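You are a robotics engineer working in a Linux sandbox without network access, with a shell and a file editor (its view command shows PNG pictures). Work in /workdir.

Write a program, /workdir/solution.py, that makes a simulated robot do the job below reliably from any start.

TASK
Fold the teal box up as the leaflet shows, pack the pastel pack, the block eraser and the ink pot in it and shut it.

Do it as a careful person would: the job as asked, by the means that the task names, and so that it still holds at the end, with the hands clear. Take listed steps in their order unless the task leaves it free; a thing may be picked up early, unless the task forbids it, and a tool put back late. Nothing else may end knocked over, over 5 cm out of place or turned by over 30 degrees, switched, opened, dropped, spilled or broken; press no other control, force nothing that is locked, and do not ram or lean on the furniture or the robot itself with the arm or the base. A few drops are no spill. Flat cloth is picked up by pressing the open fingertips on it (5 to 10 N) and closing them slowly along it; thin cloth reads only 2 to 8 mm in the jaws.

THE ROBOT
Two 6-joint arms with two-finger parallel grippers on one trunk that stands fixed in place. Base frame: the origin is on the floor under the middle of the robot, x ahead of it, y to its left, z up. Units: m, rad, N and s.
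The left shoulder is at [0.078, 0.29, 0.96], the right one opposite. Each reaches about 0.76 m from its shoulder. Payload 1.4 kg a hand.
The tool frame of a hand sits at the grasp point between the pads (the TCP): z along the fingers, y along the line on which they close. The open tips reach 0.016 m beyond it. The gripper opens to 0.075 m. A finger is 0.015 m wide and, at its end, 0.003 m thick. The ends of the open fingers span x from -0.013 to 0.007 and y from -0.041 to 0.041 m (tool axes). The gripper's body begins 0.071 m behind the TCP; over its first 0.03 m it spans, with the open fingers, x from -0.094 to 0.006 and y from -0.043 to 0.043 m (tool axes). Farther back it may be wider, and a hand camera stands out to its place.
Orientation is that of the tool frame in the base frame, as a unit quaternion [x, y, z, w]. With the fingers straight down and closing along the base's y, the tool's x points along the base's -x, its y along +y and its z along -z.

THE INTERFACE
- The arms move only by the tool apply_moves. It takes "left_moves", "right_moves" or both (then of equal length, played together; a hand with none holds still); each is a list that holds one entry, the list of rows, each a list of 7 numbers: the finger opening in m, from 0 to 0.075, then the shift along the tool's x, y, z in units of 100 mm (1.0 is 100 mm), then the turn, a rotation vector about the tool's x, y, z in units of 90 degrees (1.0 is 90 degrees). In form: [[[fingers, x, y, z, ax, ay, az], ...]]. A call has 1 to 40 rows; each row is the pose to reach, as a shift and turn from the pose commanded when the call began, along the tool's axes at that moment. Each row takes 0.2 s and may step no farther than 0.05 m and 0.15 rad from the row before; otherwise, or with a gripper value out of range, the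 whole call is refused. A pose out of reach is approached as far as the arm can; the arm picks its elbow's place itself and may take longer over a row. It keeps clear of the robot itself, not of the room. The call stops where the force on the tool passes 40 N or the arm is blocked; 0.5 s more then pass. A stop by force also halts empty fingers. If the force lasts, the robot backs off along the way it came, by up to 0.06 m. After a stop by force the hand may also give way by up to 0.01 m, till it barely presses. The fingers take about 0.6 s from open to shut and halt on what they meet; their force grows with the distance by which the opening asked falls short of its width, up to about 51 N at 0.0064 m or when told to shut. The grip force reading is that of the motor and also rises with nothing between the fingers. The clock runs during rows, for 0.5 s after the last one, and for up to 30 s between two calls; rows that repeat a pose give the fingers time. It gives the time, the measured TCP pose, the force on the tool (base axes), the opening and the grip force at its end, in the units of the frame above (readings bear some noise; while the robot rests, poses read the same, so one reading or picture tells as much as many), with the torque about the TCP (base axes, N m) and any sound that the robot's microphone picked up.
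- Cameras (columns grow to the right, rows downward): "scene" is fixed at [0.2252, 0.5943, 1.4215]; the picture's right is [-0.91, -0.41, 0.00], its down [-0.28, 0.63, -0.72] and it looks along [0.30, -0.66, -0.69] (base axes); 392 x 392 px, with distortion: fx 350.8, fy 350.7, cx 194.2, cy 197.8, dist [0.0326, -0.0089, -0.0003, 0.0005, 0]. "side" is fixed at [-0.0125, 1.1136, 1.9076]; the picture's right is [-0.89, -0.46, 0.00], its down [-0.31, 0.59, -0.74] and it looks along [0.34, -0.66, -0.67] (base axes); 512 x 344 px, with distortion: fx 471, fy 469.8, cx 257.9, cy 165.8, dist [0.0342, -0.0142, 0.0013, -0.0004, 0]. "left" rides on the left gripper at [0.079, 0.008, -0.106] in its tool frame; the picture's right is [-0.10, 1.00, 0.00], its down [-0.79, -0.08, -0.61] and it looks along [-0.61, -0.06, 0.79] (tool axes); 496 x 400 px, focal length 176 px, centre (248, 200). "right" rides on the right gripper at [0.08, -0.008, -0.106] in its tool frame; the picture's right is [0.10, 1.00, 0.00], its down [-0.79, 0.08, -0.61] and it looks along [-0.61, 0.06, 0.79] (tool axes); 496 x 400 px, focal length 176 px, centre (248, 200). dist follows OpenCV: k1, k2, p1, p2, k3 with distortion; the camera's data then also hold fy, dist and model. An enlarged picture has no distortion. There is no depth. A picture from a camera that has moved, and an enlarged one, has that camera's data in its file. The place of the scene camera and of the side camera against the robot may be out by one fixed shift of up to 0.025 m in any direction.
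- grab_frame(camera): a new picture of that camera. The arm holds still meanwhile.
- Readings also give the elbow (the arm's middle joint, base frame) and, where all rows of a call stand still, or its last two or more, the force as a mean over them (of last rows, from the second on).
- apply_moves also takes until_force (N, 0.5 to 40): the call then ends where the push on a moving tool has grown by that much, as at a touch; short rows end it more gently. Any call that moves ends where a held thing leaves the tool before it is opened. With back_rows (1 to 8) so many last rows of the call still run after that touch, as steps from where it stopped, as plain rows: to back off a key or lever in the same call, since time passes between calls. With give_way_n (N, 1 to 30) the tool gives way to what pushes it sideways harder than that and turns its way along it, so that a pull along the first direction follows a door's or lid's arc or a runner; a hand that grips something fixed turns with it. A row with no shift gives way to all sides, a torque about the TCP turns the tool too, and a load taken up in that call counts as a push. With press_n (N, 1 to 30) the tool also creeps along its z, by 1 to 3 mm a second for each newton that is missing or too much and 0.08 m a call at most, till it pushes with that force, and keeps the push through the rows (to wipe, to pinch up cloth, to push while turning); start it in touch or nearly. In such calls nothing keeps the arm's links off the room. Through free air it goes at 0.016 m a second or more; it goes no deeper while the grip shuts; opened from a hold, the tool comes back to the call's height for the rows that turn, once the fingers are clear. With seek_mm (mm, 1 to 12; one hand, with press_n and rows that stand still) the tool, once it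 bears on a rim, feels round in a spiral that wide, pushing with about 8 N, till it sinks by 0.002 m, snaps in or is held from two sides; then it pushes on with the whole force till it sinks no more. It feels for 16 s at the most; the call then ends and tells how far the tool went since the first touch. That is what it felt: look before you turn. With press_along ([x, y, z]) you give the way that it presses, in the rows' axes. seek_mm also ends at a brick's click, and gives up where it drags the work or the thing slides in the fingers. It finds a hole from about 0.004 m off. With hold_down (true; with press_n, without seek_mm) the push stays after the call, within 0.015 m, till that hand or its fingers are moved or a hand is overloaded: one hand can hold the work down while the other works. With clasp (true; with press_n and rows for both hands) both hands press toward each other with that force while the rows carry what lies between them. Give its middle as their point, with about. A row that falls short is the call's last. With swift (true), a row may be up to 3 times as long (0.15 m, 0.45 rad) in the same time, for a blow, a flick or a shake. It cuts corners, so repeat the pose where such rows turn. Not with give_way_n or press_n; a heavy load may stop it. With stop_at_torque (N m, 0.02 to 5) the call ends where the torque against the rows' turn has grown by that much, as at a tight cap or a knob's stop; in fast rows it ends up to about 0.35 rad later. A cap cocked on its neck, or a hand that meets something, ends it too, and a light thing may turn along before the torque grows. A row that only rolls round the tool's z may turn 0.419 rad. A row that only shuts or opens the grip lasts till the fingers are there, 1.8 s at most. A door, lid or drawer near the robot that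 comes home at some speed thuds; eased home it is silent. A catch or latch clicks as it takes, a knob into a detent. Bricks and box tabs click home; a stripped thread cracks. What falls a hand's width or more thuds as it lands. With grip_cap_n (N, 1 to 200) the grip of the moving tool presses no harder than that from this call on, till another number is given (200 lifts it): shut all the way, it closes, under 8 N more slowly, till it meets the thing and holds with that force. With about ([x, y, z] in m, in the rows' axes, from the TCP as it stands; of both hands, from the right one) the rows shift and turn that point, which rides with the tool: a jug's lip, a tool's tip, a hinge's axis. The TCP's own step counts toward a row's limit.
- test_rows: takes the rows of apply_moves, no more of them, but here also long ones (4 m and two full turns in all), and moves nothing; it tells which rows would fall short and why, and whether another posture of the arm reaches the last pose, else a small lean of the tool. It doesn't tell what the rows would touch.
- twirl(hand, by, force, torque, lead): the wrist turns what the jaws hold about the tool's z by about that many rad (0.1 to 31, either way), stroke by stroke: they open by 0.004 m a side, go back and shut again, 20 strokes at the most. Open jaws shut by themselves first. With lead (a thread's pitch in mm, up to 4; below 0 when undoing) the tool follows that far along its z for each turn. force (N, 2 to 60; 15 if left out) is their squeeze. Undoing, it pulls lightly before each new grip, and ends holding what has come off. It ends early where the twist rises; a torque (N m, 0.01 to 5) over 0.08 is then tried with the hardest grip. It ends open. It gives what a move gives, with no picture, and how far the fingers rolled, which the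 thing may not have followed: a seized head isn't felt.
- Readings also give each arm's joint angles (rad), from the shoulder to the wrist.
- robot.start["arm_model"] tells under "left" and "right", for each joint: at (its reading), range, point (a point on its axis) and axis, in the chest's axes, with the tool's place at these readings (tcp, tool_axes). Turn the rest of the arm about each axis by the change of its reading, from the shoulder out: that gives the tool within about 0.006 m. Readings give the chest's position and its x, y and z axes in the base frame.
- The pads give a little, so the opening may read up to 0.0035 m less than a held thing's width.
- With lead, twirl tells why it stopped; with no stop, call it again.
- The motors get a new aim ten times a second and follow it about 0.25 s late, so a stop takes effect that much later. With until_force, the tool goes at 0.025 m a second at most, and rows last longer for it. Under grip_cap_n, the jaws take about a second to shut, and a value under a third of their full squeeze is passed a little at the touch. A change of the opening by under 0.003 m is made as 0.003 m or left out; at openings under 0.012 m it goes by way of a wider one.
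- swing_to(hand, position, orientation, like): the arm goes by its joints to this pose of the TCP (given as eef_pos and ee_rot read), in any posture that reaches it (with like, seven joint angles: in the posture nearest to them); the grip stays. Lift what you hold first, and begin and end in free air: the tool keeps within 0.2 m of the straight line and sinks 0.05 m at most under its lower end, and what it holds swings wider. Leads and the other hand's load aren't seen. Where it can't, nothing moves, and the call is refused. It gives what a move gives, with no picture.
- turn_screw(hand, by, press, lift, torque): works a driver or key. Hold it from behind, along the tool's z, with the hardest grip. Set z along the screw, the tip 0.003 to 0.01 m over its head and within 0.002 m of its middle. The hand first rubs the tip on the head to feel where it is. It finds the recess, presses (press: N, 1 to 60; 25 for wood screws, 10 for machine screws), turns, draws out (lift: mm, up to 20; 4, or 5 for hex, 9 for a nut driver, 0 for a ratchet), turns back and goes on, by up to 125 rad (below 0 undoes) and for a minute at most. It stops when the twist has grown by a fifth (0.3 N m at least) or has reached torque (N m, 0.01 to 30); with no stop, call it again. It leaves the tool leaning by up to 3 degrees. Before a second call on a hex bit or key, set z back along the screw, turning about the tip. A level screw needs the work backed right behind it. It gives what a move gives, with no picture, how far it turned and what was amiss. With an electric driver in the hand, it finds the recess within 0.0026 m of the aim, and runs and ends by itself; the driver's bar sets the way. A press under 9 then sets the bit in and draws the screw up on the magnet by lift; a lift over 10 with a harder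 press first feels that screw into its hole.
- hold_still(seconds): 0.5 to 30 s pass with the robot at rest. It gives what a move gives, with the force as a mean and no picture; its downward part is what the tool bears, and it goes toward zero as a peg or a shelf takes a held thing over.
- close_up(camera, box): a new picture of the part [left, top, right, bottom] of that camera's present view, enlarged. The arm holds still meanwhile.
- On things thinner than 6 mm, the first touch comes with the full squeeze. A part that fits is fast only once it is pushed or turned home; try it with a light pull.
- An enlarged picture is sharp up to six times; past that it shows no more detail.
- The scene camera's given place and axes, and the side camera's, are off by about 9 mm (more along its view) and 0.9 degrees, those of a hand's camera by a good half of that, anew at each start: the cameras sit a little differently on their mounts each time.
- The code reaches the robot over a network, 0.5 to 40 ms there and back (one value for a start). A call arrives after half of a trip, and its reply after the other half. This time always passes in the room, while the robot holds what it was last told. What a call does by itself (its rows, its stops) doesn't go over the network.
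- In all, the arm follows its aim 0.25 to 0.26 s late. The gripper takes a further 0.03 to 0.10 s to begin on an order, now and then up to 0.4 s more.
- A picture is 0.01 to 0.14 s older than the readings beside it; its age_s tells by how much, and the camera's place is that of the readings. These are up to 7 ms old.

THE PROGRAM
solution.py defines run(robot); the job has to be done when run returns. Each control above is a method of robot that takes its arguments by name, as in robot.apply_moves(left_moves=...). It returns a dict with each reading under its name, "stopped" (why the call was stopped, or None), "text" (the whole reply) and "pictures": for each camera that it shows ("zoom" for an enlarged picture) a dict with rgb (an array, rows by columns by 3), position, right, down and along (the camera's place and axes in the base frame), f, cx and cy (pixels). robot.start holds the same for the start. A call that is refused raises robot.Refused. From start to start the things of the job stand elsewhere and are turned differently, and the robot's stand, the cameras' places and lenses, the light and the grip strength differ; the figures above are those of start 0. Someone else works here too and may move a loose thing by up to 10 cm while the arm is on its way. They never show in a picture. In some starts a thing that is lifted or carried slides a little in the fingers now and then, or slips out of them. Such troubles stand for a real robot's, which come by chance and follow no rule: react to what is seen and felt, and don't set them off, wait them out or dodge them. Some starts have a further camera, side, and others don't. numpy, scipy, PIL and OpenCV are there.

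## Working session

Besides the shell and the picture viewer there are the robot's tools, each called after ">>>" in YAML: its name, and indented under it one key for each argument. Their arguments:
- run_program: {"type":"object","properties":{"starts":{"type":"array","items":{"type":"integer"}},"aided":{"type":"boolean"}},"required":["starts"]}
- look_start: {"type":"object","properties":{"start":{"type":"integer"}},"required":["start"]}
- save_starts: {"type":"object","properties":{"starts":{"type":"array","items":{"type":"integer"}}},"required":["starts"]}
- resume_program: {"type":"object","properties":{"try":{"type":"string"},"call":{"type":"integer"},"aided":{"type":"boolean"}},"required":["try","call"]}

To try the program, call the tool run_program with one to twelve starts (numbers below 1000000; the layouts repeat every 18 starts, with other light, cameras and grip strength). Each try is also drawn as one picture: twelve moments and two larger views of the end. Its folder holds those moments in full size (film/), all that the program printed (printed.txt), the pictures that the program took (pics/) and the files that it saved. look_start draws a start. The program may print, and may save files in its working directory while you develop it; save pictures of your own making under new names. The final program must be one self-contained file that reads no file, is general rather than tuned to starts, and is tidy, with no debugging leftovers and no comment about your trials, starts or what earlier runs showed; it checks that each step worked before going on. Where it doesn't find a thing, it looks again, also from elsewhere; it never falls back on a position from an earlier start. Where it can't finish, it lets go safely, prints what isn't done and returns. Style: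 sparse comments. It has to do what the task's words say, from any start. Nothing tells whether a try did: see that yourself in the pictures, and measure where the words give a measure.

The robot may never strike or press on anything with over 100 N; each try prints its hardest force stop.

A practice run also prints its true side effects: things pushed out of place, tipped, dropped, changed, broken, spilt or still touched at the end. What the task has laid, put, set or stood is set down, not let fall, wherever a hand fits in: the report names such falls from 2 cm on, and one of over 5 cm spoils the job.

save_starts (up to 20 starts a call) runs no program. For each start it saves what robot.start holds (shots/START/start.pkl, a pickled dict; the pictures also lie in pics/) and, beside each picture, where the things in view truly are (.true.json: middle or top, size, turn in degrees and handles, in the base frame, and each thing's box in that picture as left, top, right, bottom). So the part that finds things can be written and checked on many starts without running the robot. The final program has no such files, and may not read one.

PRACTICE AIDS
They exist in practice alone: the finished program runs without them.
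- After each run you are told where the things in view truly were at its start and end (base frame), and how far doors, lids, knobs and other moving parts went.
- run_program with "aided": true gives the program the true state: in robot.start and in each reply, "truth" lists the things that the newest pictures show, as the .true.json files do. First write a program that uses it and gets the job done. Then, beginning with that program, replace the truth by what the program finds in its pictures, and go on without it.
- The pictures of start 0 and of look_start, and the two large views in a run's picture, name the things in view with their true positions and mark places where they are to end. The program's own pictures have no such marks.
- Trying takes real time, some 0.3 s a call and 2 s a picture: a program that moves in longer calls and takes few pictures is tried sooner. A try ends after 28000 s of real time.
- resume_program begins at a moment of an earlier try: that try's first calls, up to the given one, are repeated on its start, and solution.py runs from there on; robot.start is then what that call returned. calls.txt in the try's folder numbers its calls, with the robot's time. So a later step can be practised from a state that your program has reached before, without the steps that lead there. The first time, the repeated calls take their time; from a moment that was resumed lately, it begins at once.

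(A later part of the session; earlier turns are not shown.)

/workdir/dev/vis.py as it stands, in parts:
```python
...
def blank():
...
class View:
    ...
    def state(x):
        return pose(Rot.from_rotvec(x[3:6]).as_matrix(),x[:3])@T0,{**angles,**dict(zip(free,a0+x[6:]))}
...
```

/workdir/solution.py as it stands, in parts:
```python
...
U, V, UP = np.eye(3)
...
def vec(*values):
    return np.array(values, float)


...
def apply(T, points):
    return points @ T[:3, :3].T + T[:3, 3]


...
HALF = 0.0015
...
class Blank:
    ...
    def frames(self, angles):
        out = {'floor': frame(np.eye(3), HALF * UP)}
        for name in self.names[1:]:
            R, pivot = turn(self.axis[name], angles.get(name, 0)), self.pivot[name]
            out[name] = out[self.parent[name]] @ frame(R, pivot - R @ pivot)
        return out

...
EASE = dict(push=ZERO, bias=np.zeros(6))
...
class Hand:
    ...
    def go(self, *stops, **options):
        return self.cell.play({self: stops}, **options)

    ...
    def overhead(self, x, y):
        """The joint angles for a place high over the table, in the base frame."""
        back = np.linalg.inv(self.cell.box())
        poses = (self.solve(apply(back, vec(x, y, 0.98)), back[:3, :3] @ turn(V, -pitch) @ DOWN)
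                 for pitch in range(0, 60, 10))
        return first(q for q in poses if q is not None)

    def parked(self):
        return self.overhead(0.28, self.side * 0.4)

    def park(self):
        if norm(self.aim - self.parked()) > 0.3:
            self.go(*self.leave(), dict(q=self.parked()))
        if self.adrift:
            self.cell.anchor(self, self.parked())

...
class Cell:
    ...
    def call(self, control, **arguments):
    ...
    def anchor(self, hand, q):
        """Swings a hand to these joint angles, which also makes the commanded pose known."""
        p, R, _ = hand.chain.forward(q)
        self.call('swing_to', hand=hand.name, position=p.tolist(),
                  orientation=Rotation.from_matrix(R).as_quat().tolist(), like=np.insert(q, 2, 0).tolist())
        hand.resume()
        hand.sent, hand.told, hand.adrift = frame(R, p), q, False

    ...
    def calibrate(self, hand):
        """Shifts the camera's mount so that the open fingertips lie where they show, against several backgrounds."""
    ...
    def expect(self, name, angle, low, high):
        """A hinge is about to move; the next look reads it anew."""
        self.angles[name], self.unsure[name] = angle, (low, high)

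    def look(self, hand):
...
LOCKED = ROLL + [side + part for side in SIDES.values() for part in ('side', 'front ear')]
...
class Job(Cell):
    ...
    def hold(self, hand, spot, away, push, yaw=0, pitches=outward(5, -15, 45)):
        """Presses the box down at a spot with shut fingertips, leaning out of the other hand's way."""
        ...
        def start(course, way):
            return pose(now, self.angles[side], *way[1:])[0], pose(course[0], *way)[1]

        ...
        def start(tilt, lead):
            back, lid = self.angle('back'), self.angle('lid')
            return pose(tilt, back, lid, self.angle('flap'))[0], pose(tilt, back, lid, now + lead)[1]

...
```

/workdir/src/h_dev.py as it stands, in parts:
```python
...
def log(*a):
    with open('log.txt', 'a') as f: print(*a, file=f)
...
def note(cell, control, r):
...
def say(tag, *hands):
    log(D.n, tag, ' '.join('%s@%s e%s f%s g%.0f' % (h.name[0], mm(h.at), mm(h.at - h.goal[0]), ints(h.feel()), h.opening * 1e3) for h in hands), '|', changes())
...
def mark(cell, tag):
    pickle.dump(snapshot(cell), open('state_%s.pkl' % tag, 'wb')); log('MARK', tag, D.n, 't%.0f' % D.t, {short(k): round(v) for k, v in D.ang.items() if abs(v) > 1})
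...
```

```bash
cd /workdir && for d in runs/06[4-8]_*; do [ -f $d/log.txt ] || continue; echo "== $d: $(grep -E ' press ' $d/log.txt | tail -1 | cut -c1-90) || $(grep -E ' held ' $d/log.txt | tail -1 | cut -c1-70)"; grep -A3 -E ' held ' $d/log.txt | tail -3 | grep look | cut -c1-150; grep -E 'MARK (15|end)' $d/log.txt | sed -E "s/.*('back': [0-9]+).*('lid': [0-9]+).*/   \1 \2/; s/.*('lid': [0-9]+).*('back': [0-9]+).*/   \2 \1/" | tr '\n' ' '; echo; done 2>&1 | head -150
```

```text
== runs/064_start19: 536 press r@-35,-52,49 e-2,-3,0 f0,0,-2 g28 l@70,-39,27 e-1,1,-1 f0,0,0 g0 | back 90 lid 8 || 540 held r@-36,-53,48 e-2,-3,-1 f0,0,-3 g28 | 
544 look l 152 0.90 top 89(85) inner 89(94) flap 62(89) | back 87 LW 87 flap 89
   'back': 87 'lid': 90    'back': 87 'lid': 90 
== runs/064_start21: 478 press r@-31,-50,52 e3,0,2 f0,0,-1 g28 l@72,-40,27 e1,0,-1 f-1,0,0 g0 | lid 90 flap 90 || 482 held r@-32,-51,49 e2,-1,-1 f0,0,-2 g28 | lid 92 flap 88
486 look l 147 0.91 LBE 87(89) top 89(86) inner 89(93) back 90(87) flap 65(88) | back 87
   'back': 87 'lid': 91    'back': 87 'lid': 91 
== runs/064_start22: 488 press r@-33,-52,51 e1,-2,1 f0,0,-1 g26 l@70,-39,29 e-2,1,1 f0,0,0 g0 | lid 92 flap 87 || 492 held r@-34,-52,50 e0,-3,0 f0,0,-3 g26 | box 0.368 0.103 1 t1
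496 look l 148 0.74 RW 85(88) back 92(87) lid 87(93) flap 67(87) | box 0.368 0.103 1 t0
   'back': 87 'lid': 93    'back': 87 'lid': 93 
== runs/064_start23: 231 press r@-62,-74,41 e-1,-4,-7 f0,-1,-17 g0 l@-56,57,10 e0,-3,2 f0,0,-6 g9 | top 80 inne ||    >> 366 stopped in row 1 (left hand): the held thing left the tool; 
369 look l 311 0.74 top 89(87) inner 89(92) back 35(38) lid 3(-0) | box 0.314 0.100 3 t0 lid -0 flap 64
MARK end 533 t1177 {'RFE': 90, 'RS': 89, 'LFE': 90, 'LS': 90, 'RBE': 85, 'top': 87, 'front': 89, 'inner': 92, 'LBE': 86, 'LW': 88, 'back': 38, 'RW': 92, 'flap': 64} 
== runs/064_start24: 536 press r@-36,-58,56 e-2,-8,6 f1,3,-6 g26 l@62,-44,29 e-10,-4,1 f1,1,0 g0 |  || 540 held r@-23,-51,92 e0,-1,-3 f-1,-1,0 g60 | box 0.306 0.119 -21 t0
544 look l 80 0.44 LBE 84(89) top 89(85) inner 89(94) lid 42(87) flap 86(90) | 
548 look l 164 0.85 LBE 77(89) top 89(85) inner 89(94) LW 93(90) RW 97(94) back 84(86) lid 90(87) flap 60(90) | 
   'back': 86 'lid': 87    'back': 86 'lid': 87 
== runs/064_start27: 217 press r@-64,-71,42 e-3,-1,-6 f0,-1,-17 g0 l@-55,56,14 e1,-4,5 f1,0,-9 g9 | top 80 inne ||    >> 357 stopped in row 6 (left hand): the held thing left the tool; 
360 look l 325 0.74 top 89(86) inner 89(93) back 37(40) lid 3(-0) | box 0.344 0.094 4 t0 lid -0 flap 62
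   'back': 49 'lid': 24 
== runs/064_start28: 476 press r@-36,-53,50 e-2,-3,1 f1,1,-2 g27 l@71,-38,28 e0,2,0 f0,-1,0 g0 | lid 91 flap 88 || 480 held r@-36,-54,49 e-2,-4,0 f1,1,-3 g27 | back 88
484 look l 168 0.75 back 90(87) lid 89(92) flap 65(87) | back 87 flap 87
   'back': 87 'lid': 92    'back': 87 'lid': 92 
== runs/064_start29: 467 press r@-35,-50,50 e-2,0,0 f0,0,-1 g27 l@71,-39,28 e-1,1,0 f0,0,0 g0 | lid 90 flap 89 || 471 held r@-36,-50,49 e-2,-1,-1 f0,0,-2 g27 | 
475 look l 148 0.93 RBE 86(89) LBE 87(89) top 89(84) inner 89(95) back 90(87) flap 66(88) | back 87 flap 88
   'back': 87 'lid': 91    'back': 87 'lid': 91 
== runs/064_start30: 478 press r@-36,-55,49 e-2,-5,0 f0,1,-2 g26 l@71,-40,30 e-1,0,2 f0,0,-1 g0 | lid 90 flap 9 || 482 held r@-36,-55,49 e-2,-5,-1 f0,1,-4 g26 | 
486 look l 146 0.92 LBE 86(89) top 89(86) inner 89(92) LW 93(90) back 90(87) flap 64(88) | back 87 flap 88
   'back': 87 'lid': 91    'back': 87 'lid': 91 
== runs/064_start31: 475 press r@-34,-54,54 e0,-5,5 f0,2,-4 g28 l@57,-43,28 e-15,-3,0 f2,1,0 g0 | box 0.303 0.1 || 479 held r@-34,-55,54 e0,-5,4 f0,2,-6 g28 | 
483 look l 171 0.85 flap 69(90) | 
   'back': 86 'lid': 87    'back': 86 'lid': 87 
== runs/064_start33: 289 press r@-68,-73,52 e-3,-3,4 f0,2,-23 g0 l@-60,57,11 e-4,-3,3 f1,1,-7 g9 | top 81 inner ||    >> 159 stopped in row 29 (right hand): the held thing left the tool
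164 look r 308 0.76 LS 85(79) RBE 74(71) | RS 78 RBE 71
MARK end 628 t1290 {'LFE': 90, 'LS': 89, 'LBE': 87, 'front': 89, 'top': 88, 'LW': 93, 'inner': 91, 'RS': 89, 'RFE': 90, 'RBE': 82} 
== runs/064_start34: 475 press r@-38,-59,47 e-4,-9,-3 f0,1,-2 g28 l@63,-43,31 e-8,-3,3 f1,0,-1 g0 | box 0.343 0 || 479 held r@-38,-60,45 e-4,-10,-4 f0,1,-4 g28 | 
483 look l 130 0.84 flap 66(84) | 
   'back': 87 'lid': 96    'back': 87 'lid': 96 
== runs/066_start33: 484 press r@-32,-54,50 e2,-4,0 f0,0,-2 g26 l@72,-38,28 e1,2,0 f0,-1,-1 g0 | lid 90 flap 89 || 488 held r@-32,-54,49 e1,-4,0 f0,1,-3 g26 | 
492 look l 145 0.85 LBE 87(89) top 89(84) inner 89(95) back 91(87) lid 88(91) flap 66(88) | back 87 flap 88
   'back': 87 'lid': 91    'back': 87 'lid': 91 
== runs/066_start37: 501 press r@-36,-56,50 e-2,-6,1 f0,1,-3 g26 l@68,-39,27 e-3,1,-1 f0,0,0 g0 | lid 90 flap 8 || 505 held r@-36,-55,50 e-3,-5,0 f0,1,-5 g26 | 
509 look l 160 0.73 top 89(86) inner 89(93) LW 93(90) back 91(87) lid 88(91) flap 66(88) | back 87 flap 88
   'back': 87 'lid': 91    'back': 87 'lid': 91 
== runs/066_start38: 470 press r@-33,-52,50 e0,-2,0 f0,0,-2 g27 l@70,-39,28 e-2,1,0 f0,0,0 g0 | back 89 lid 91  || 474 held r@-34,-52,49 e-1,-2,-1 f0,0,-3 g26 | 
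478 look l 145 0.89 back 91(87) lid 88(92) flap 65(88) | back 87 flap 88
   'back': 87 'lid': 92    'back': 87 'lid': 92 
== runs/066_start39: 465 press r@-28,-55,62 e5,-5,12 f1,4,-8 g25 l@64,-44,33 e-8,-4,5 f2,0,-1 g0 | box 0.323 0. || 469 held r@-27,-54,59 e6,-4,10 f0,3,-9 g28 | box 0.323 0.099 -7 t0 lid
473 look l 156 0.90 RBE 85(89) top 89(86) inner 89(93) lid 88(85) flap 63(91) | RW 108
   'back': 86 'lid': 85    'back': 86 'lid': 85 
== runs/066_start40: 251 press r@-61,-72,43 e0,-2,-5 f0,-1,-18 g0 l@-54,57,10 e2,-3,2 f0,0,-4 g9 | inner 100 to ||    >> 393 stopped in row 4 (left hand): the held thing left the tool; 
396 look l 307 0.70 back 27(33) lid 8(-1) | box 0.316 0.092 1 t0 lid -1 flap 67
400 look r 196 0.74 back 28(33) lid 7(-1) flap 64(67) | 
MARK end 522 t1396 {'inner': 90, 'top': 89, 'front': 89, 'LFE': 90, 'LS': 89, 'RFE': 90, 'RS': 90, 'back': 33, 'LBE': 88, 'RBE': 88, 'RW': 95, 'LW': 91, 'flap': 67} 
== runs/066_start41: 531 press r@-35,-52,50 e-1,-3,1 f0,1,-2 g26 l@67,-39,28 e-5,1,0 f1,0,-1 g0 | lid 90 flap 9 || 535 held r@-35,-53,49 e-1,-3,0 f0,1,-4 g26 | 
539 look l 164 0.76 inner 89(92) back 90(87) flap 64(88) | back 87 flap 88
   'back': 87 'lid': 91    'back': 87 'lid': 91 
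== runs/066_start42: 505 press r@-33,-54,51 e0,-4,1 f0,1,-3 g27 l@71,-40,27 e-1,0,-1 f0,0,0 g0 | lid 90 flap 90 || 509 held r@-34,-53,50 e-1,-3,0 f0,1,-4 g27 | 
513 look l 104 0.88 RBE 86(89) top 89(86) inner 89(93) back 90(87) flap 66(87) | back 87 lid 92 flap 87
   'back': 87 'lid': 92    'back': 87 'lid': 92 
== runs/066_start44: 505 press r@-33,-53,50 e0,-3,1 f0,0,-2 g27 l@72,-40,27 e0,0,-1 f0,0,0 g0 | lid 90 flap 90 || 509 held r@-34,-53,49 e0,-3,0 f0,0,-3 g27 | 
513 look l 147 0.91 RBE 86(89) LBE 87(89) top 89(86) inner 89(92) LW 94(91) back 90(87) lid 89(92) flap 65(88) | back 87 lid 92 flap 88
   'back': 87 'lid': 92    'back': 87 'lid': 92 
== runs/066_start45:  || 
MARK end 300 t820 {'front': 26, 'top': 1, 'inner': 1, 'LFE': 86, 'LS': 77, 'RFE': 86, 'RS': 80, 'LBE': 87, 'RBE': 85, 'lid': 2, 'RW': 2} 
== runs/066_start48: 547 press r@-35,-50,52 e-1,0,2 f0,0,-2 g26 l@74,-39,27 e2,1,-1 f-1,0,0 g0 | lid 90 flap 89 || 551 held r@-35,-50,51 e-1,0,1 f0,0,-4 g26 | 
555 look l 135 0.74 LBE 86(89) top 89(82) inner 89(97) back 91(87) flap 66(88) | back 87 flap 88
   'back': 87 'lid': 91    'back': 87 'lid': 91 
== runs/066_start49: 531 press r@-31,-51,51 e3,-1,1 f0,0,-1 g27 l@71,-38,28 e0,2,0 f0,-1,-1 g0 | lid 91 flap 88 || 535 held r@-32,-52,49 e2,-2,-1 f0,0,-2 g27 | 
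539 look l 148 0.91 top 89(86) inner 89(93) flap 62(87) | 
   'back': 87 'lid': 92    'back': 87 'lid': 92 
== runs/066_start52: 224 press r@-63,-73,43 e-2,-3,-5 f0,-1,-18 g0 l@-54,56,12 e2,-4,4 f0,0,-7 g9 | box 0.371 0 ||    >> 358 stopped in row 7 (left hand): the held thing left the tool; 
361 look l 300 0.71 top 89(87) inner 89(92) back 34(39) lid 6(-0) flap 61(63) | box 0.321 0.104 3 t0 lid -0 flap 63
MARK end 530 t1112 {'back': 38, 'front': 89, 'LS': 89, 'RS': 89, 'LBE': 86, 'RBE': 86, 'top': 87, 'inner': 92, 'LFE': 90, 'RFE': 90, 'LW': 91, 'RW': 100, 'flap': 63} 
== runs/067_start53: 451 press r@-29,-53,50 e5,-3,1 f0,1,-1 g27 l@73,-40,29 e2,0,1 f0,0,0 g0 | lid 91 flap 88 || 455 held r@-30,-53,50 e4,-3,0 f0,0,-3 g27 | 
459 look l 158 0.72 back 90(87) flap 64(88) | back 87
   'back': 87 'lid': 92    'back': 87 'lid': 92 
== runs/067_start54: 465 press r@-34,-55,50 e0,-5,1 f0,0,-2 g28 l@71,-39,29 e-1,1,1 f0,0,0 g0 | lid 90 flap 90 || 469 held r@-34,-55,49 e-1,-5,0 f0,1,-3 g28 | 
473 look l 149 0.89 top 89(86) inner 89(93) back 90(87) flap 63(88) | back 87 lid 92 flap 88
   'back': 87 'lid': 92    'back': 87 'lid': 92 
== runs/067_start55: 524 press r@-35,-56,50 e-1,-7,0 f0,1,-2 g27 l@69,-39,28 e-3,1,0 f0,0,0 g0 | lid 90 flap 90 || 528 held r@-36,-56,49 e-2,-6,-1 f0,1,-4 g27 | 
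532 look l 108 0.89 LW 92(90) back 90(87) lid 89(92) flap 69(87) | back 87 lid 92 flap 87
   'back': 87 'lid': 92    'back': 87 'lid': 92 
== runs/067_start56: 482 press r@-33,-53,50 e0,-3,0 f0,0,-1 g26 l@73,-41,27 e1,-1,-1 f0,1,0 g0 | lid 92 flap 87 || 486 held r@-34,-53,49 e-1,-3,-1 f0,0,-3 g26 | 
490 look l 153 0.73 LBE 87(89) back 90(87) lid 90(93) flap 64(87) | 
   'back': 87 'lid': 93    'back': 87 'lid': 93 
== runs/067_start57: 455 press r@-34,-53,50 e-1,-3,1 f0,1,-1 g26 l@71,-38,29 e-1,2,1 f0,-1,0 g0 | lid 91 flap 8 || 459 held r@-34,-54,49 e-1,-4,0 f0,1,-3 g26 | 
463 look l 166 0.74 RBE 86(89) top 89(86) inner 89(93) back 90(87) flap 62(88) | back 87 flap 88
   'back': 87 'lid': 91    'back': 87 'lid': 91 
== runs/067_start58: 255 press r@-61,-73,43 e0,-3,-5 f0,0,-17 g0 l@-55,57,14 e1,-2,5 f1,0,-9 g9 | box 0.389 0.1 ||    >> 455 stopped in row 7 (left hand): the held thing left the tool; 
458 look l 274 0.70 | box 0.317 0.085 0 t0 flap 64
MARK end 643 t1494 {'LFE': 90, 'top': 88, 'inner': 91, 'front': 89, 'LS': 89, 'RFE': 90, 'LBE': 87, 'back': 31, 'RS': 89, 'RBE': 86, 'LW': 90, 'RW': 97, 'flap': 64} 
== runs/067_start59: 542 press r@-35,-52,49 e-1,-2,-1 f0,0,-1 g27 l@70,-38,28 e-2,2,0 f0,0,0 g0 | lid 92 flap 8 || 546 held r@-35,-52,48 e-1,-2,-2 f0,0,-2 g27 | 
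550 look l 102 0.82 RBE 86(89) back 92(87) lid 88(92) flap 69(87) | back 87
   'back': 87 'lid': 92    'back': 87 'lid': 92 
== runs/067_start60: 458 press r@-34,-52,50 e-1,-2,1 f0,0,-2 g26 l@71,-39,27 e-1,1,-1 f0,0,0 g0 | back 90 lid 9 || 462 held r@-34,-52,49 e0,-2,0 f0,0,-3 g26 | 
466 look l 148 0.93 top 89(84) inner 89(95) back 90(87) flap 64(88) | back 87 lid 91 flap 88
   'back': 87 'lid': 91    'back': 87 'lid': 91 
== runs/067_start61: 449 press r@-35,-50,50 e-1,-1,0 f0,0,-1 g27 l@69,-39,27 e-2,1,-1 f0,0,0 g0 | lid 90 flap 8 || 453 held r@-36,-51,49 e-2,-1,0 f0,0,-2 g27 | back 89
457 look l 145 0.86 RBE 86(89) LBE 86(89) inner 89(92) LW 94(91) back 89(87) flap 65(88) | back 87 flap 88
   'back': 87 'lid': 91    'back': 87 'lid': 91 
== runs/067_start62: 519 press r@-33,-57,51 e0,-7,1 f0,1,-3 g26 l@70,-40,29 e-1,0,1 f0,0,0 g0 | lid 91 flap 89 || 523 held r@-34,-57,50 e0,-7,1 f0,1,-5 g26 | 
527 look l 160 0.75 LW 94(91) back 91(87) lid 89(92) flap 65(87) | lid 92 flap 87 back 87
   'back': 87 'lid': 92    'back': 87 'lid': 92 
== runs/067_start63: 537 press r@-35,-56,45 e-1,-6,-5 f0,0,0 g26 l@75,-51,61 e4,-11,33 f1,-3,-9 g0 | back 51 || 541 held r@-42,-63,36 e-8,-13,-13 f0,0,1 g26 | top 84 back 50 RBE 92 l
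545 look l 13 0.08 RBE 87(92) LBE 85(104) top 89(84) inner 89(95) back 88(50) lid 71(78) flap 54(70) | LBE 104 LW 92
549 look l 77 0.53 RBE 88(92) LBE 95(104) top 89(84) inner 89(95) LW 65(92) back 82(50) lid 88(78) flap 24(70) | 
   'back': 50 'lid': 78 
== runs/067_start64: 528 press r@-38,-54,51 e-4,-4,1 f0,0,-2 g26 l@72,-39,30 e1,1,2 f0,0,-1 g0 | lid 90 flap 90 || 532 held r@-38,-54,50 e-5,-4,0 f0,0,-4 g26 | 
536 look l 148 0.92 top 89(83) inner 89(96) back 90(87) flap 63(88) | back 87 lid 92 flap 88
   'back': 87 'lid': 92    'back': 87 'lid': 92 
== runs/068_start65: 457 press r@-35,-56,50 e-1,-6,1 f0,1,-3 g26 l@72,-40,28 e0,0,0 f0,0,0 g0 | lid 91 flap 89 || 461 held r@-36,-55,50 e-2,-5,0 f0,1,-4 g26 | 
465 look l 145 0.90 top 89(84) inner 89(95) LW 93(90) back 91(87) lid 89(92) flap 67(88) | back 87 flap 88
   'back': 87 'lid': 92    'back': 87 'lid': 92 
== runs/068_start66: 610 press r@-34,-53,51 e0,-3,2 f0,1,-3 g26 l@72,-40,27 e0,0,-1 f0,0,0 g0 | lid 91 flap 89 || 614 held r@-34,-53,51 e0,-3,1 f0,1,-4 g26 | 
618 look l 145 0.90 LBE 86(89) top 89(81) inner 89(98) back 91(87) lid 88(91) flap 66(88) | back 87 flap 88
   'back': 87 'lid': 91    'back': 87 'lid': 91 
== runs/068_start67: 532 press r@-34,-52,49 e-1,-2,0 f0,0,-1 g26 l@73,-38,30 e1,2,2 f0,-1,-1 g0 | lid 91 flap 8 || 536 held r@-35,-52,48 e-1,-2,-1 f0,0,-2 g26 | 
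540 look l 165 0.75 RBE 87(89) back 90(87) flap 63(87) | back 87 lid 92 flap 87
   'back': 87 'lid': 92    'back': 87 'lid': 92 
== runs/068_start68: 505 press r@-33,-52,49 e1,-2,0 f0,0,-1 g27 l@70,-39,28 e-2,1,0 f0,0,0 g0 | box 0.367 0.183 || 509 held r@-34,-53,46 e0,-3,-4 f0,0,-2 g27 | lid 94 flap 86
513 look l 140 0.81 LW 94(91) back 90(87) lid 90(94) flap 64(86) | 
   'back': 87 'lid': 94    'back': 87 'lid': 94 
== runs/068_start69: 463 press r@-34,-53,50 e-1,-3,1 f0,1,-2 g26 l@70,-40,27 e-1,0,-1 f0,0,0 g0 | back 89 lid 9 || 467 held r@-35,-53,50 e-1,-3,0 f1,1,-4 g27 | 
471 look l 156 0.75 LW 93(91) back 90(87) flap 64(87) | back 87 lid 92 flap 87
   'back': 87 'lid': 92    'back': 87 'lid': 92 
== runs/068_start70: 222 press r@-63,-72,43 e-2,-2,-5 f0,-1,-18 g0 l@-55,57,12 e1,-3,4 f0,0,-7 g9 | top 80 inne ||    >> 426 stopped in row 23 (right hand): the held thing left the tool
MARK end 558 t1258 {'LBE': 86, 'back': 35, 'LW': 91, 'LS': 90, 'flap': 66, 'RW': 93, 'RBE': 86, 'LFE': 90, 'front': 89, 'top': 88, 'RS': 89, 'inner': 91, 'RFE': 90} 
== runs/068_start73: 490 press r@-35,-54,49 e-1,-4,-1 f0,0,-1 g26 l@72,-39,27 e0,1,-1 f-1,0,0 g0 | lid 90 flap  || 494 held r@-36,-54,48 e-2,-4,-2 f0,0,-2 g26 | 
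498 look l 161 0.74 RBE 87(89) top 89(86) inner 89(93) LW 93(90) back 90(87) lid 88(91) flap 65(88) | back 87 flap 88
   'back': 87 'lid': 91    'back': 87 'lid': 91 
== runs/068_start76: 527 press r@5,-43,85 e38,7,35 f-2,4,-10 g27 l@61,-38,26 e-10,2,-2 f1,-1,-1 g0 | box 0.336  || 532 held r@-17,-48,95 e5,2,0 f-2,-1,1 g60 | box 0.319 0.111 1 t11 back
537 look l 3 0.02 top 89(87) inner 89(92) LW 94(90) RW 94(92) back 51(59) lid 92(54) flap 86(99) | box 0.436 0.099 94 t90
   'back': 59 'lid': 54 
== runs/068_start77: 511 press r@-35,-57,50 e-2,-7,0 f0,1,-3 g26 l@70,-39,28 e-2,1,0 f0,0,0 g0 | lid 90 flap 89 || 515 held r@-36,-57,49 e-2,-7,-1 f0,1,-5 g26 | 
519 look l 105 0.83 LBE 87(89) back 92(87) lid 88(92) flap 68(87) | back 87 lid 92 flap 87
   'back': 87 'lid': 92    'back': 87 'lid': 92 
== runs/068_start78: 473 press r@-35,-52,51 e-1,-2,1 f0,0,-1 g27 l@71,-39,27 e0,1,-1 f0,0,0 g0 | lid 91 flap 89 || 477 held r@-36,-52,50 e-2,-2,0 f0,0,-3 g27 | 
481 look l 148 0.91 back 90(87) lid 90(93) flap 65(87) | back 87 lid 93 flap 87
   'back': 87 'lid': 93    'back': 87 'lid': 93 
== runs/068_start81: 465 press r@-33,-54,50 e1,-4,0 f0,0,-2 g27 l@68,-37,28 e-3,3,0 f0,-1,-1 g0 | box 0.375 0.1 || 469 held r@-33,-54,49 e1,-4,0 f0,0,-3 g27 | 
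473 look l 151 0.88 LBE 87(89) inner 89(92) back 91(87) lid 87(91) flap 67(88) | back 87
   'back': 87 'lid': 91    'back': 87 'lid': 91 
== runs/068_start94: 491 press r@-34,-55,50 e-1,-5,1 f0,1,-3 g26 l@71,-40,27 e-1,0,-1 f0,0,0 g0 | lid 91 flap 8 || 495 held r@-35,-55,50 e-1,-5,0 f0,1,-4 g26 | 
499 look l 148 0.76 LW 94(91) back 90(87) lid 89(92) flap 66(87) | back 87 flap 87
   'back': 87 'lid': 92    'back': 87 'lid': 92 
```

```bash
cd /workdir && cat src/c_arm.py
```

```text
# ---------------------------------------------------------------- the arms

JOINTS = [0, 1, 3, 4, 5, 6]
STIFFNESS = vec(80, 80, 80, 10, 10, 10)
FRICTION = vec(3.5, 20, 11, 14, 12, 10) / 1e3
JOLT = vec(8, 12, 18, 25, 25, 20) / 1e3
STRETCHED = 0.38
TIP = 0.016
# No part of a hand may be sent both nearer and lower than this.
TRUNK = vec(0.165, 0.86)
HULL = np.r_[lattice((-94, 6), (-50, 50), (-71, -110)), lattice((-80, -8), (-36, 36), (-160, -220)),
             lattice((60, 100), (-22, 22), (-92, -130)), lattice((-96, 6), (-38, 38), [-46])] / 1e3
BALLS = np.array([*lattice((-70, -20), (-28, 28), [-90], [30]), (-45, 0, -185, 42), (-45, 0, -50, 25),
                  (-15, 0, -45, 22), (-10, 0, -10, 16), (35, 0, -120, 18), (80, 0, -108, 26)]) / 1e3
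EASE = dict(push=ZERO, bias=np.zeros(6))


def backed(pose, depth=0.035):
    p, R = pose
    return p - depth * R[:, 2], R


def raised(pose, height):
    return pose[0] + height * UP, pose[1]


def trail(poses, **options):
    return [dict(p=p, R=R, **options) for p, R in poses]


def spare(points, pose, gap):
    """How far a hand, with its fingertips at this pose, keeps from some points."""
    x, y, z = ((points - pose[0]) @ pose[1]).T
    fingers = z, x - 0.007, (1.3 * z - x - 0.005) / 1.64, -x - 0.097, abs(y) - gap / 2 - 0.003 + 0.28 * z.clip(-0.09)
    body, camera = (z + 0.087, abs(x + 0.044) - 0.053, abs(y) - 0.07), (z + 0.1, abs(x - 0.05) - 0.05, abs(y) - 0.025)
    return min(np.max(part, 0).min() for part in (fingers, body, camera))


class Chain:
    """One arm's kinematics."""

    def __init__(self, model, chest):
        self.rest, self.limits, self.point, self.axis = (
            np.array(model[key])[JOINTS] for key in ('at', 'range', 'point', 'axis'))
        self.point += chest
        self.limits[2, 0] = STRETCHED
        self.axis /= norm(self.axis)[:, None]
        self.tcp = np.array(model['tcp']) + chest
        self.tool = Rotation.from_matrix(np.array(model['tool_axes']).T).as_matrix()

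    def joints(self, q):
        """The TCP's place and axes, and each joint's."""
        R, t, points, axes = np.eye(3), ZERO, [], []
        for point, axis, angle in zip(self.point, self.axis, np.degrees(q - self.rest)):
            points.append(R @ point + t)
            axes.append(R @ axis)
            R = R @ turn(axis, angle)
            t = points[-1] - R @ point
        return R @ self.tcp + t, R @ self.tool, np.array(points), np.array(axes)

    def forward(self, q):
        """The TCP's place, axes and Jacobian."""
        p, R, points, axes = self.joints(q)
        return p, R, np.c_[np.cross(axes, p - points), axes].T

    def balls(self, q):
        """Centres and radii of balls that cover the forearm and the hand."""
        p, R, points, axes = self.joints(q)
        motor = points[4] + 0.045 * axes[4] * np.sign(axes[4] @ (points[4] - points[3]))
        arm = np.r_[np.linspace(points[2], points[3], 6), points[4:], [motor]]
        return np.r_[arm, p + BALLS[:, :3] @ R.T], np.r_[np.full(len(arm), 0.042), BALLS[:, 3]]

    def inverse(self, p, R, q, margin):
        weight = vec(1, 1, 1, 0.2, 0.2, 0.2)
        for _ in range(25):
            at, axes, J = self.forward(q)
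            miss = np.r_[p - at, rotvec(R @ axes.T)] * weight
            if norm(miss) < 2e-5:
                break
            J = J * weight[:, None]
            step = J.T @ np.linalg.solve(J @ J.T + 1e-4 * np.eye(6), miss)
            q, before = np.clip(q + step * min(1, 0.6 / abs(step).max()), *(self.limits + [margin, -margin]).T), q
            if abs(q - before).max() < 1e-5:
                break
        return q if norm(miss) < 1e-3 else None


class Hand:
    """One arm. Its soft joints are led by the load and the friction they have to overcome."""

    def __init__(self, cell, name, start):
        self.cell, self.name, self.side = cell, name, 1 if name == 'left' else -1
        self.chain = Chain(start['arm_model'][name], np.array(start['chest position']))
        self.read(start)
        self.finger, self.gap, self.grip, self.adrift = 0, self.opening, None, True
        self.resume()
        self.mount = np.linalg.inv(self.sent) @ View(start['pictures'][name]).pose
        self.looked_from = np.zeros(9)

    def read(self, reply):
        R = Rotation.from_quat(reply[self.name + '_ee_rot']).as_matrix()
        self.tool = frame(R, reply[self.name + '_eef_pos'])
        self.q = np.array(reply[self.name + '_joint angles'])[JOINTS]
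        exact = self.chain.inverse(self.tool[:3, 3], R, self.q, -0.1)
        self.q = self.q if exact is None else exact
        self.opening = reply[self.name + '_opening']

    def resume(self):
        """Starts afresh from where the hand is."""
        self.sent, self.told, self.aim = self.tool, self.q, self.q
        self.way, self.bias, self.push = np.zeros(6), np.zeros(6), ZERO

    def point(self, gap):
        """The working point: between the fingertips, or the inner face of one."""
        return vec(0, self.finger * gap / 2, TIP)

    def place(self, q, gap):
        p, R, J = self.chain.forward(q + self.cell.offset(self))
        T = np.linalg.inv(self.cell.box())
        lever = R @ self.point(gap)
        J = np.r_[T[:3, :3] @ (J[:3] + np.cross(J[3:].T, lever).T), T[:3, :3] @ J[3:]]
        return apply(T, p + lever), T[:3, :3] @ R, J

    @property
    def at(self):
        return self.place(self.q, self.opening)[0]

    @property
    def goal(self):
        return self.place(self.aim, self.gap)[:2]

    def solve(self, p, R, gap=0, near=None, margin=0.04):
        box, offset = self.cell.box(), self.cell.offset(self)
        p, R = apply(box, p - R @ self.point(gap)), box[:3, :3] @ R
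        if near is None:
            near = self.chain.rest.copy()
            near[5] = 0
            here, axes, J = self.chain.forward(near)
            shoulder = self.chain.point[0]
            swing = bearing(*(p - shoulder)[:2]) - bearing(*(here - shoulder)[:2])
            near[0] += np.radians(swing) * J[5, 0]
            near[5] = np.radians(wrap(bearing(*R[:2, 1]) - bearing(*axes[:2, 1]) - swing)) * J[5, 5]
        q = self.chain.inverse(p, R, near + offset, margin)
        return None if q is None else q - offset

    def command(self, gap, bias, push):
        """The joint angles and the opening to ask for, so that the hand gets to its aim and pushes there."""
        q = self.aim + self.way * FRICTION + bias + push @ self.place(self.aim, gap)[2][:3] / STIFFNESS
        p, R, J = self.chain.forward(q)
        lack = TRUNK - (p + HULL @ R.T)[:, ::2]
        if (lack > 0).all(1).any():
            x, z = lack[(lack > 0).all(1)].max(0)
            q = q + np.linalg.solve(J, np.r_[x * U if x < z else z * UP, ZERO])
        return np.r_[np.clip(q, *(self.chain.limits + [0.02, -0.02]).T), gap if self.grip is None else self.grip]

    def rows_for(self, stop):
        p, R = self.goal
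        to, axes = self.place(stop['q'], self.gap)[:2] if 'q' in stop else (stop.get('p', p), stop.get('R', R))
        return int(np.ceil(max(stop.get('rows', 1), norm(to - p) / stop.get('pace', 0.04),
                               norm(rotvec(R.T @ axes)) / 0.135, abs(stop.get('gap', self.gap) - self.gap) / 0.026,
                               norm(stop.get('push', self.push) - self.push) / 4)))

    def expand(self, stop, count):
        """Joint commands that lead to a stop: p and R or q, gap, grip, bias and push."""
        (p, R), start, commands = self.goal, self.aim, []
        self.grip = stop.get('grip', self.grip)
        for t in np.arange(1, count + 1) / count:
            gap, bias, push = (old + t * (stop.get(key, old) - old)
                               for key, old in (('gap', self.gap), ('bias', self.bias), ('push', self.push)))
            if 'q' in stop:
                q = start + t * (stop['q'] - start)
            else:
                q = self.solve(p + t * (stop.get('p', p) - p), slerp(R, stop.get('R', R), t), gap, self.aim)
            if q is None:
                raise Trouble(f'the {self.name} hand does not reach')
            self.way, self.aim = np.clip(self.way + (q - self.aim) / 0.003, -1, 1), q
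            commands.append(self.command(gap, bias, push))
        self.gap, self.bias, self.push = gap, bias, push
        return commands

    def strides(self, commands):
        """How many rows each command needs."""
        poses = [self.chain.forward(c[:6]) for c in [self.told] + commands]
        return [int(max(norm(b[0] - a[0]) / 0.048, norm(rotvec(a[1].T @ b[1])) / 0.144)) + 1
                for a, b in zip(poses, poses[1:])]

    def rows(self, commands):
        back, rows = np.linalg.inv(self.sent), []
        for command in commands:
            p, R, _ = self.chain.forward(command[:6])
            self.sent, self.told = frame(R, p), command[:6]
            T = back @ self.sent
            rows.append([float(np.clip(command[6], 0, 0.075)), *(T[:3, 3] * 10).tolist(),
                         *(rotvec(T[:3, :3]) * 2 / np.pi).tolist()])
        return [rows]

    def go(self, *stops, **options):
        return self.cell.play({self: stops}, **options)

    def reaches(self, poses, gap=0, margin=0.1):
        """Whether the hand can come down to the first pose and go on through the others."""
        q = None
        for i, (p, R) in enumerate(poses):
            q = self.solve(p, R, gap, q, margin)
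            if q is None or not self.clear(q) or self.apart(q) < 0.008:
                return False
            if i == 0 and self.above(p, R, gap, q, margin)[1] is None:
                return False
        return True

    def hull(self, q):
        p, R, _ = self.chain.forward(q + self.cell.offset(self))
        return p + HULL @ R.T

    def clear(self, q):
        """Whether the hand's body keeps off the table and the robot's trunk."""
        p, R, _ = self.chain.forward(q)
        beyond = (p + HULL @ R.T)[:, ::2] - TRUNK
        return self.hull(q)[:, 2].min() > self.cell.state[2] + 0.015 and beyond.max(1).min() > 0.007

    def apart(self, q):
        """The room left between this arm, at these joint angles, and the other."""
        other = self.cell.hands[-self.side]
        (a, r), (b, s) = (hand.chain.balls(at + self.cell.offset(hand)) for hand, at in ((self, q), (other, other.aim)))
        return (norm(a[:, None] - b) - r[:, None] - s).min()

    def above(self, p, R, gap, near, margin=0.04):
        """The lowest way out of a pose that clears the box."""
        rise = max(0, self.cell.height() + 0.03 - p[2])
        home = apply(np.linalg.inv(self.cell.box()), self.chain.point[0]) - p
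        for share in 0, 0.3, 0.6, 1:
            up = p + rise * (UP + share * home * [1, 1, 0] / norm(home[:2]))
            q = self.solve(up, R, gap, near, margin)
            if q is not None:
                break
        return up, q

    def release(self, gap):
        """Stops that take the load off, and only then open the fingers."""
        return [EASE, dict(rows=2)] * int(norm(self.push) > 3) + [dict(EASE, gap=gap, grip=None, rows=3)]

    def toward(self, end, step):
        """Stops that lead straight toward a place, as far as the arm reaches."""
        (p, R), q = self.goal, self.aim
        for to in np.linspace(p, end, int(norm(end - p) / step) + 2)[1:]:
            q = self.solve(to, R, self.gap, q)
            if q is None:
                return
            yield dict(q=q)

    def leave(self):
        """Stops that let go and lift the hand clear."""
        stops = [EASE] if self.grip is None else self.release(max(self.opening + 0.01, 0.02))
        return [*stops, *self.toward(self.above(*self.goal, self.gap, self.aim, 0.06)[0], 0.035)]

    def route(self, p, R, gap, finger=0):
        self.finger = finger
        q = self.solve(p, R, gap)
        q = None if q is None else self.above(p, R, gap, q)[1]
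        if q is None:
            raise Trouble(f'the {self.name} hand does not reach')
        return self.leave() + [dict(q=q, gap=gap), dict(p=p, R=R, pace=0.03)]

    def overhead(self, x, y):
        """The joint angles for a place high over the table, in the base frame."""
        back = np.linalg.inv(self.cell.box())
        poses = (self.solve(apply(back, vec(x, y, 0.98)), back[:3, :3] @ turn(V, -pitch) @ DOWN)
                 for pitch in range(0, 60, 10))
        return first(q for q in poses if q is not None)

    def parked(self):
        return self.overhead(0.28, self.side * 0.4)

    def park(self):
        if norm(self.aim - self.parked()) > 0.3:
            self.go(*self.leave(), dict(q=self.parked()))
        if self.adrift:
            self.cell.anchor(self, self.parked())

    def settle(self, within=0.003):
        """Works the hand onto its goal in free air."""
        for _ in range(3):
            p, _, J = self.place(self.aim, self.opening)
            miss = self.aim - self.q
            log('  settle', self.name[0], '%.1f' % (norm(self.at - p) * 1e3), mm(miss), ints(self.way)) if D.verbose else 0  #D
            if norm(self.at - p) < within and abs(miss).max() < 0.04:
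                return
            off = abs(miss) * np.maximum(norm(J[:3].T), 0.05) > within / 3
            self.bias = self.bias + 0.6 * miss * (off & (miss * self.way > 0))
            self.way = np.where(off, np.sign(miss), self.way)
            self.go(dict(q=self.aim))

    def catch_up(self, gain=0.8):
        """A bias that leans harder on the joints that trail."""
        return np.clip(self.bias + gain * (self.aim - self.q), -2.5 * JOLT, 2.5 * JOLT)
```

```bash
cd /workdir && cat dev/b.sh && cat > dev/x11.py <<'EOF'
def main(robot):
    j = Job(robot); note(j, 'start', robot.start)
    for t in robot.start.get('truth', []): log(t['name'], np.round(t['centre'], 3), t.get('now'), t.get('yaw'), t.get('tilt'))
    j.angles = {**dict.fromkeys(LOCKED, 89), 'left back ear': 88, 'right back ear': 88, 'left wing': 91, 'right wing': 91, 'back': 87, 'lid': 90, 'flap': 87}
    j.leeway = {'back': 3, 'lid': 5}
    j.anchor(j.hands[-1], j.hands[-1].parked())
    for hand in j.hands.values(): j.calibrate(hand)
    j.state[:4] = 0.357, 0.112, 0.74, 0
    hand = j.hands[1]
    j.anchor(hand, hand.overhead(0.3, 0.2)); j.look(hand)
    log(j.angles)
    mark(j, 'a')
    hand.park()
    hand = j.hands[-1]
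    spot = apply(j.blank.frames(j.angles)['lid'], vec(0.21, 0, -HALF))
    j.hold(hand, spot, -V, -2 * UP)
    for f in 4, 6, 9, 12:
        hand.go(dict(push=-f * UP, rows=4)); say('press %d' % f, hand)
    j.call('hold_still', seconds=4); say('held', hand)
    hand.go(dict(EASE, rows=4)); say('eased', hand)
    hand.go(dict(p=spot + 0.02 * UP, pace=0.004)); say('off', hand)
    hand.park()
    r = j.call('hold_still', seconds=10); say('later', hand)
    j.expect('lid', 90, 60, 98)
    hand = j.hands[1]
    hand.go(dict(q=hand.overhead(0.3, 0.2), gap=0.075)); j.look(hand)
    log(j.angles)
EOF
dev/b.sh dev/x11.py; tail -5 solution.py
```

```text
#!/bin/bash
# b.sh experiment.py : dev build
cd /workdir && cat src/a_math.py src/b_model.py src/c_arm.py src/d_cell.py src/e_*.py src/f_run.py src/h_dev.py $1 > solution.py && echo "run = guarded(main)" >> solution.py && python3 -c "import solution" && echo built
built
    j.expect('lid', 90, 60, 98)
    hand = j.hands[1]
    hand.go(dict(q=hand.overhead(0.3, 0.2), gap=0.075)); j.look(hand)
    log(j.angles)
run = guarded(main)
```

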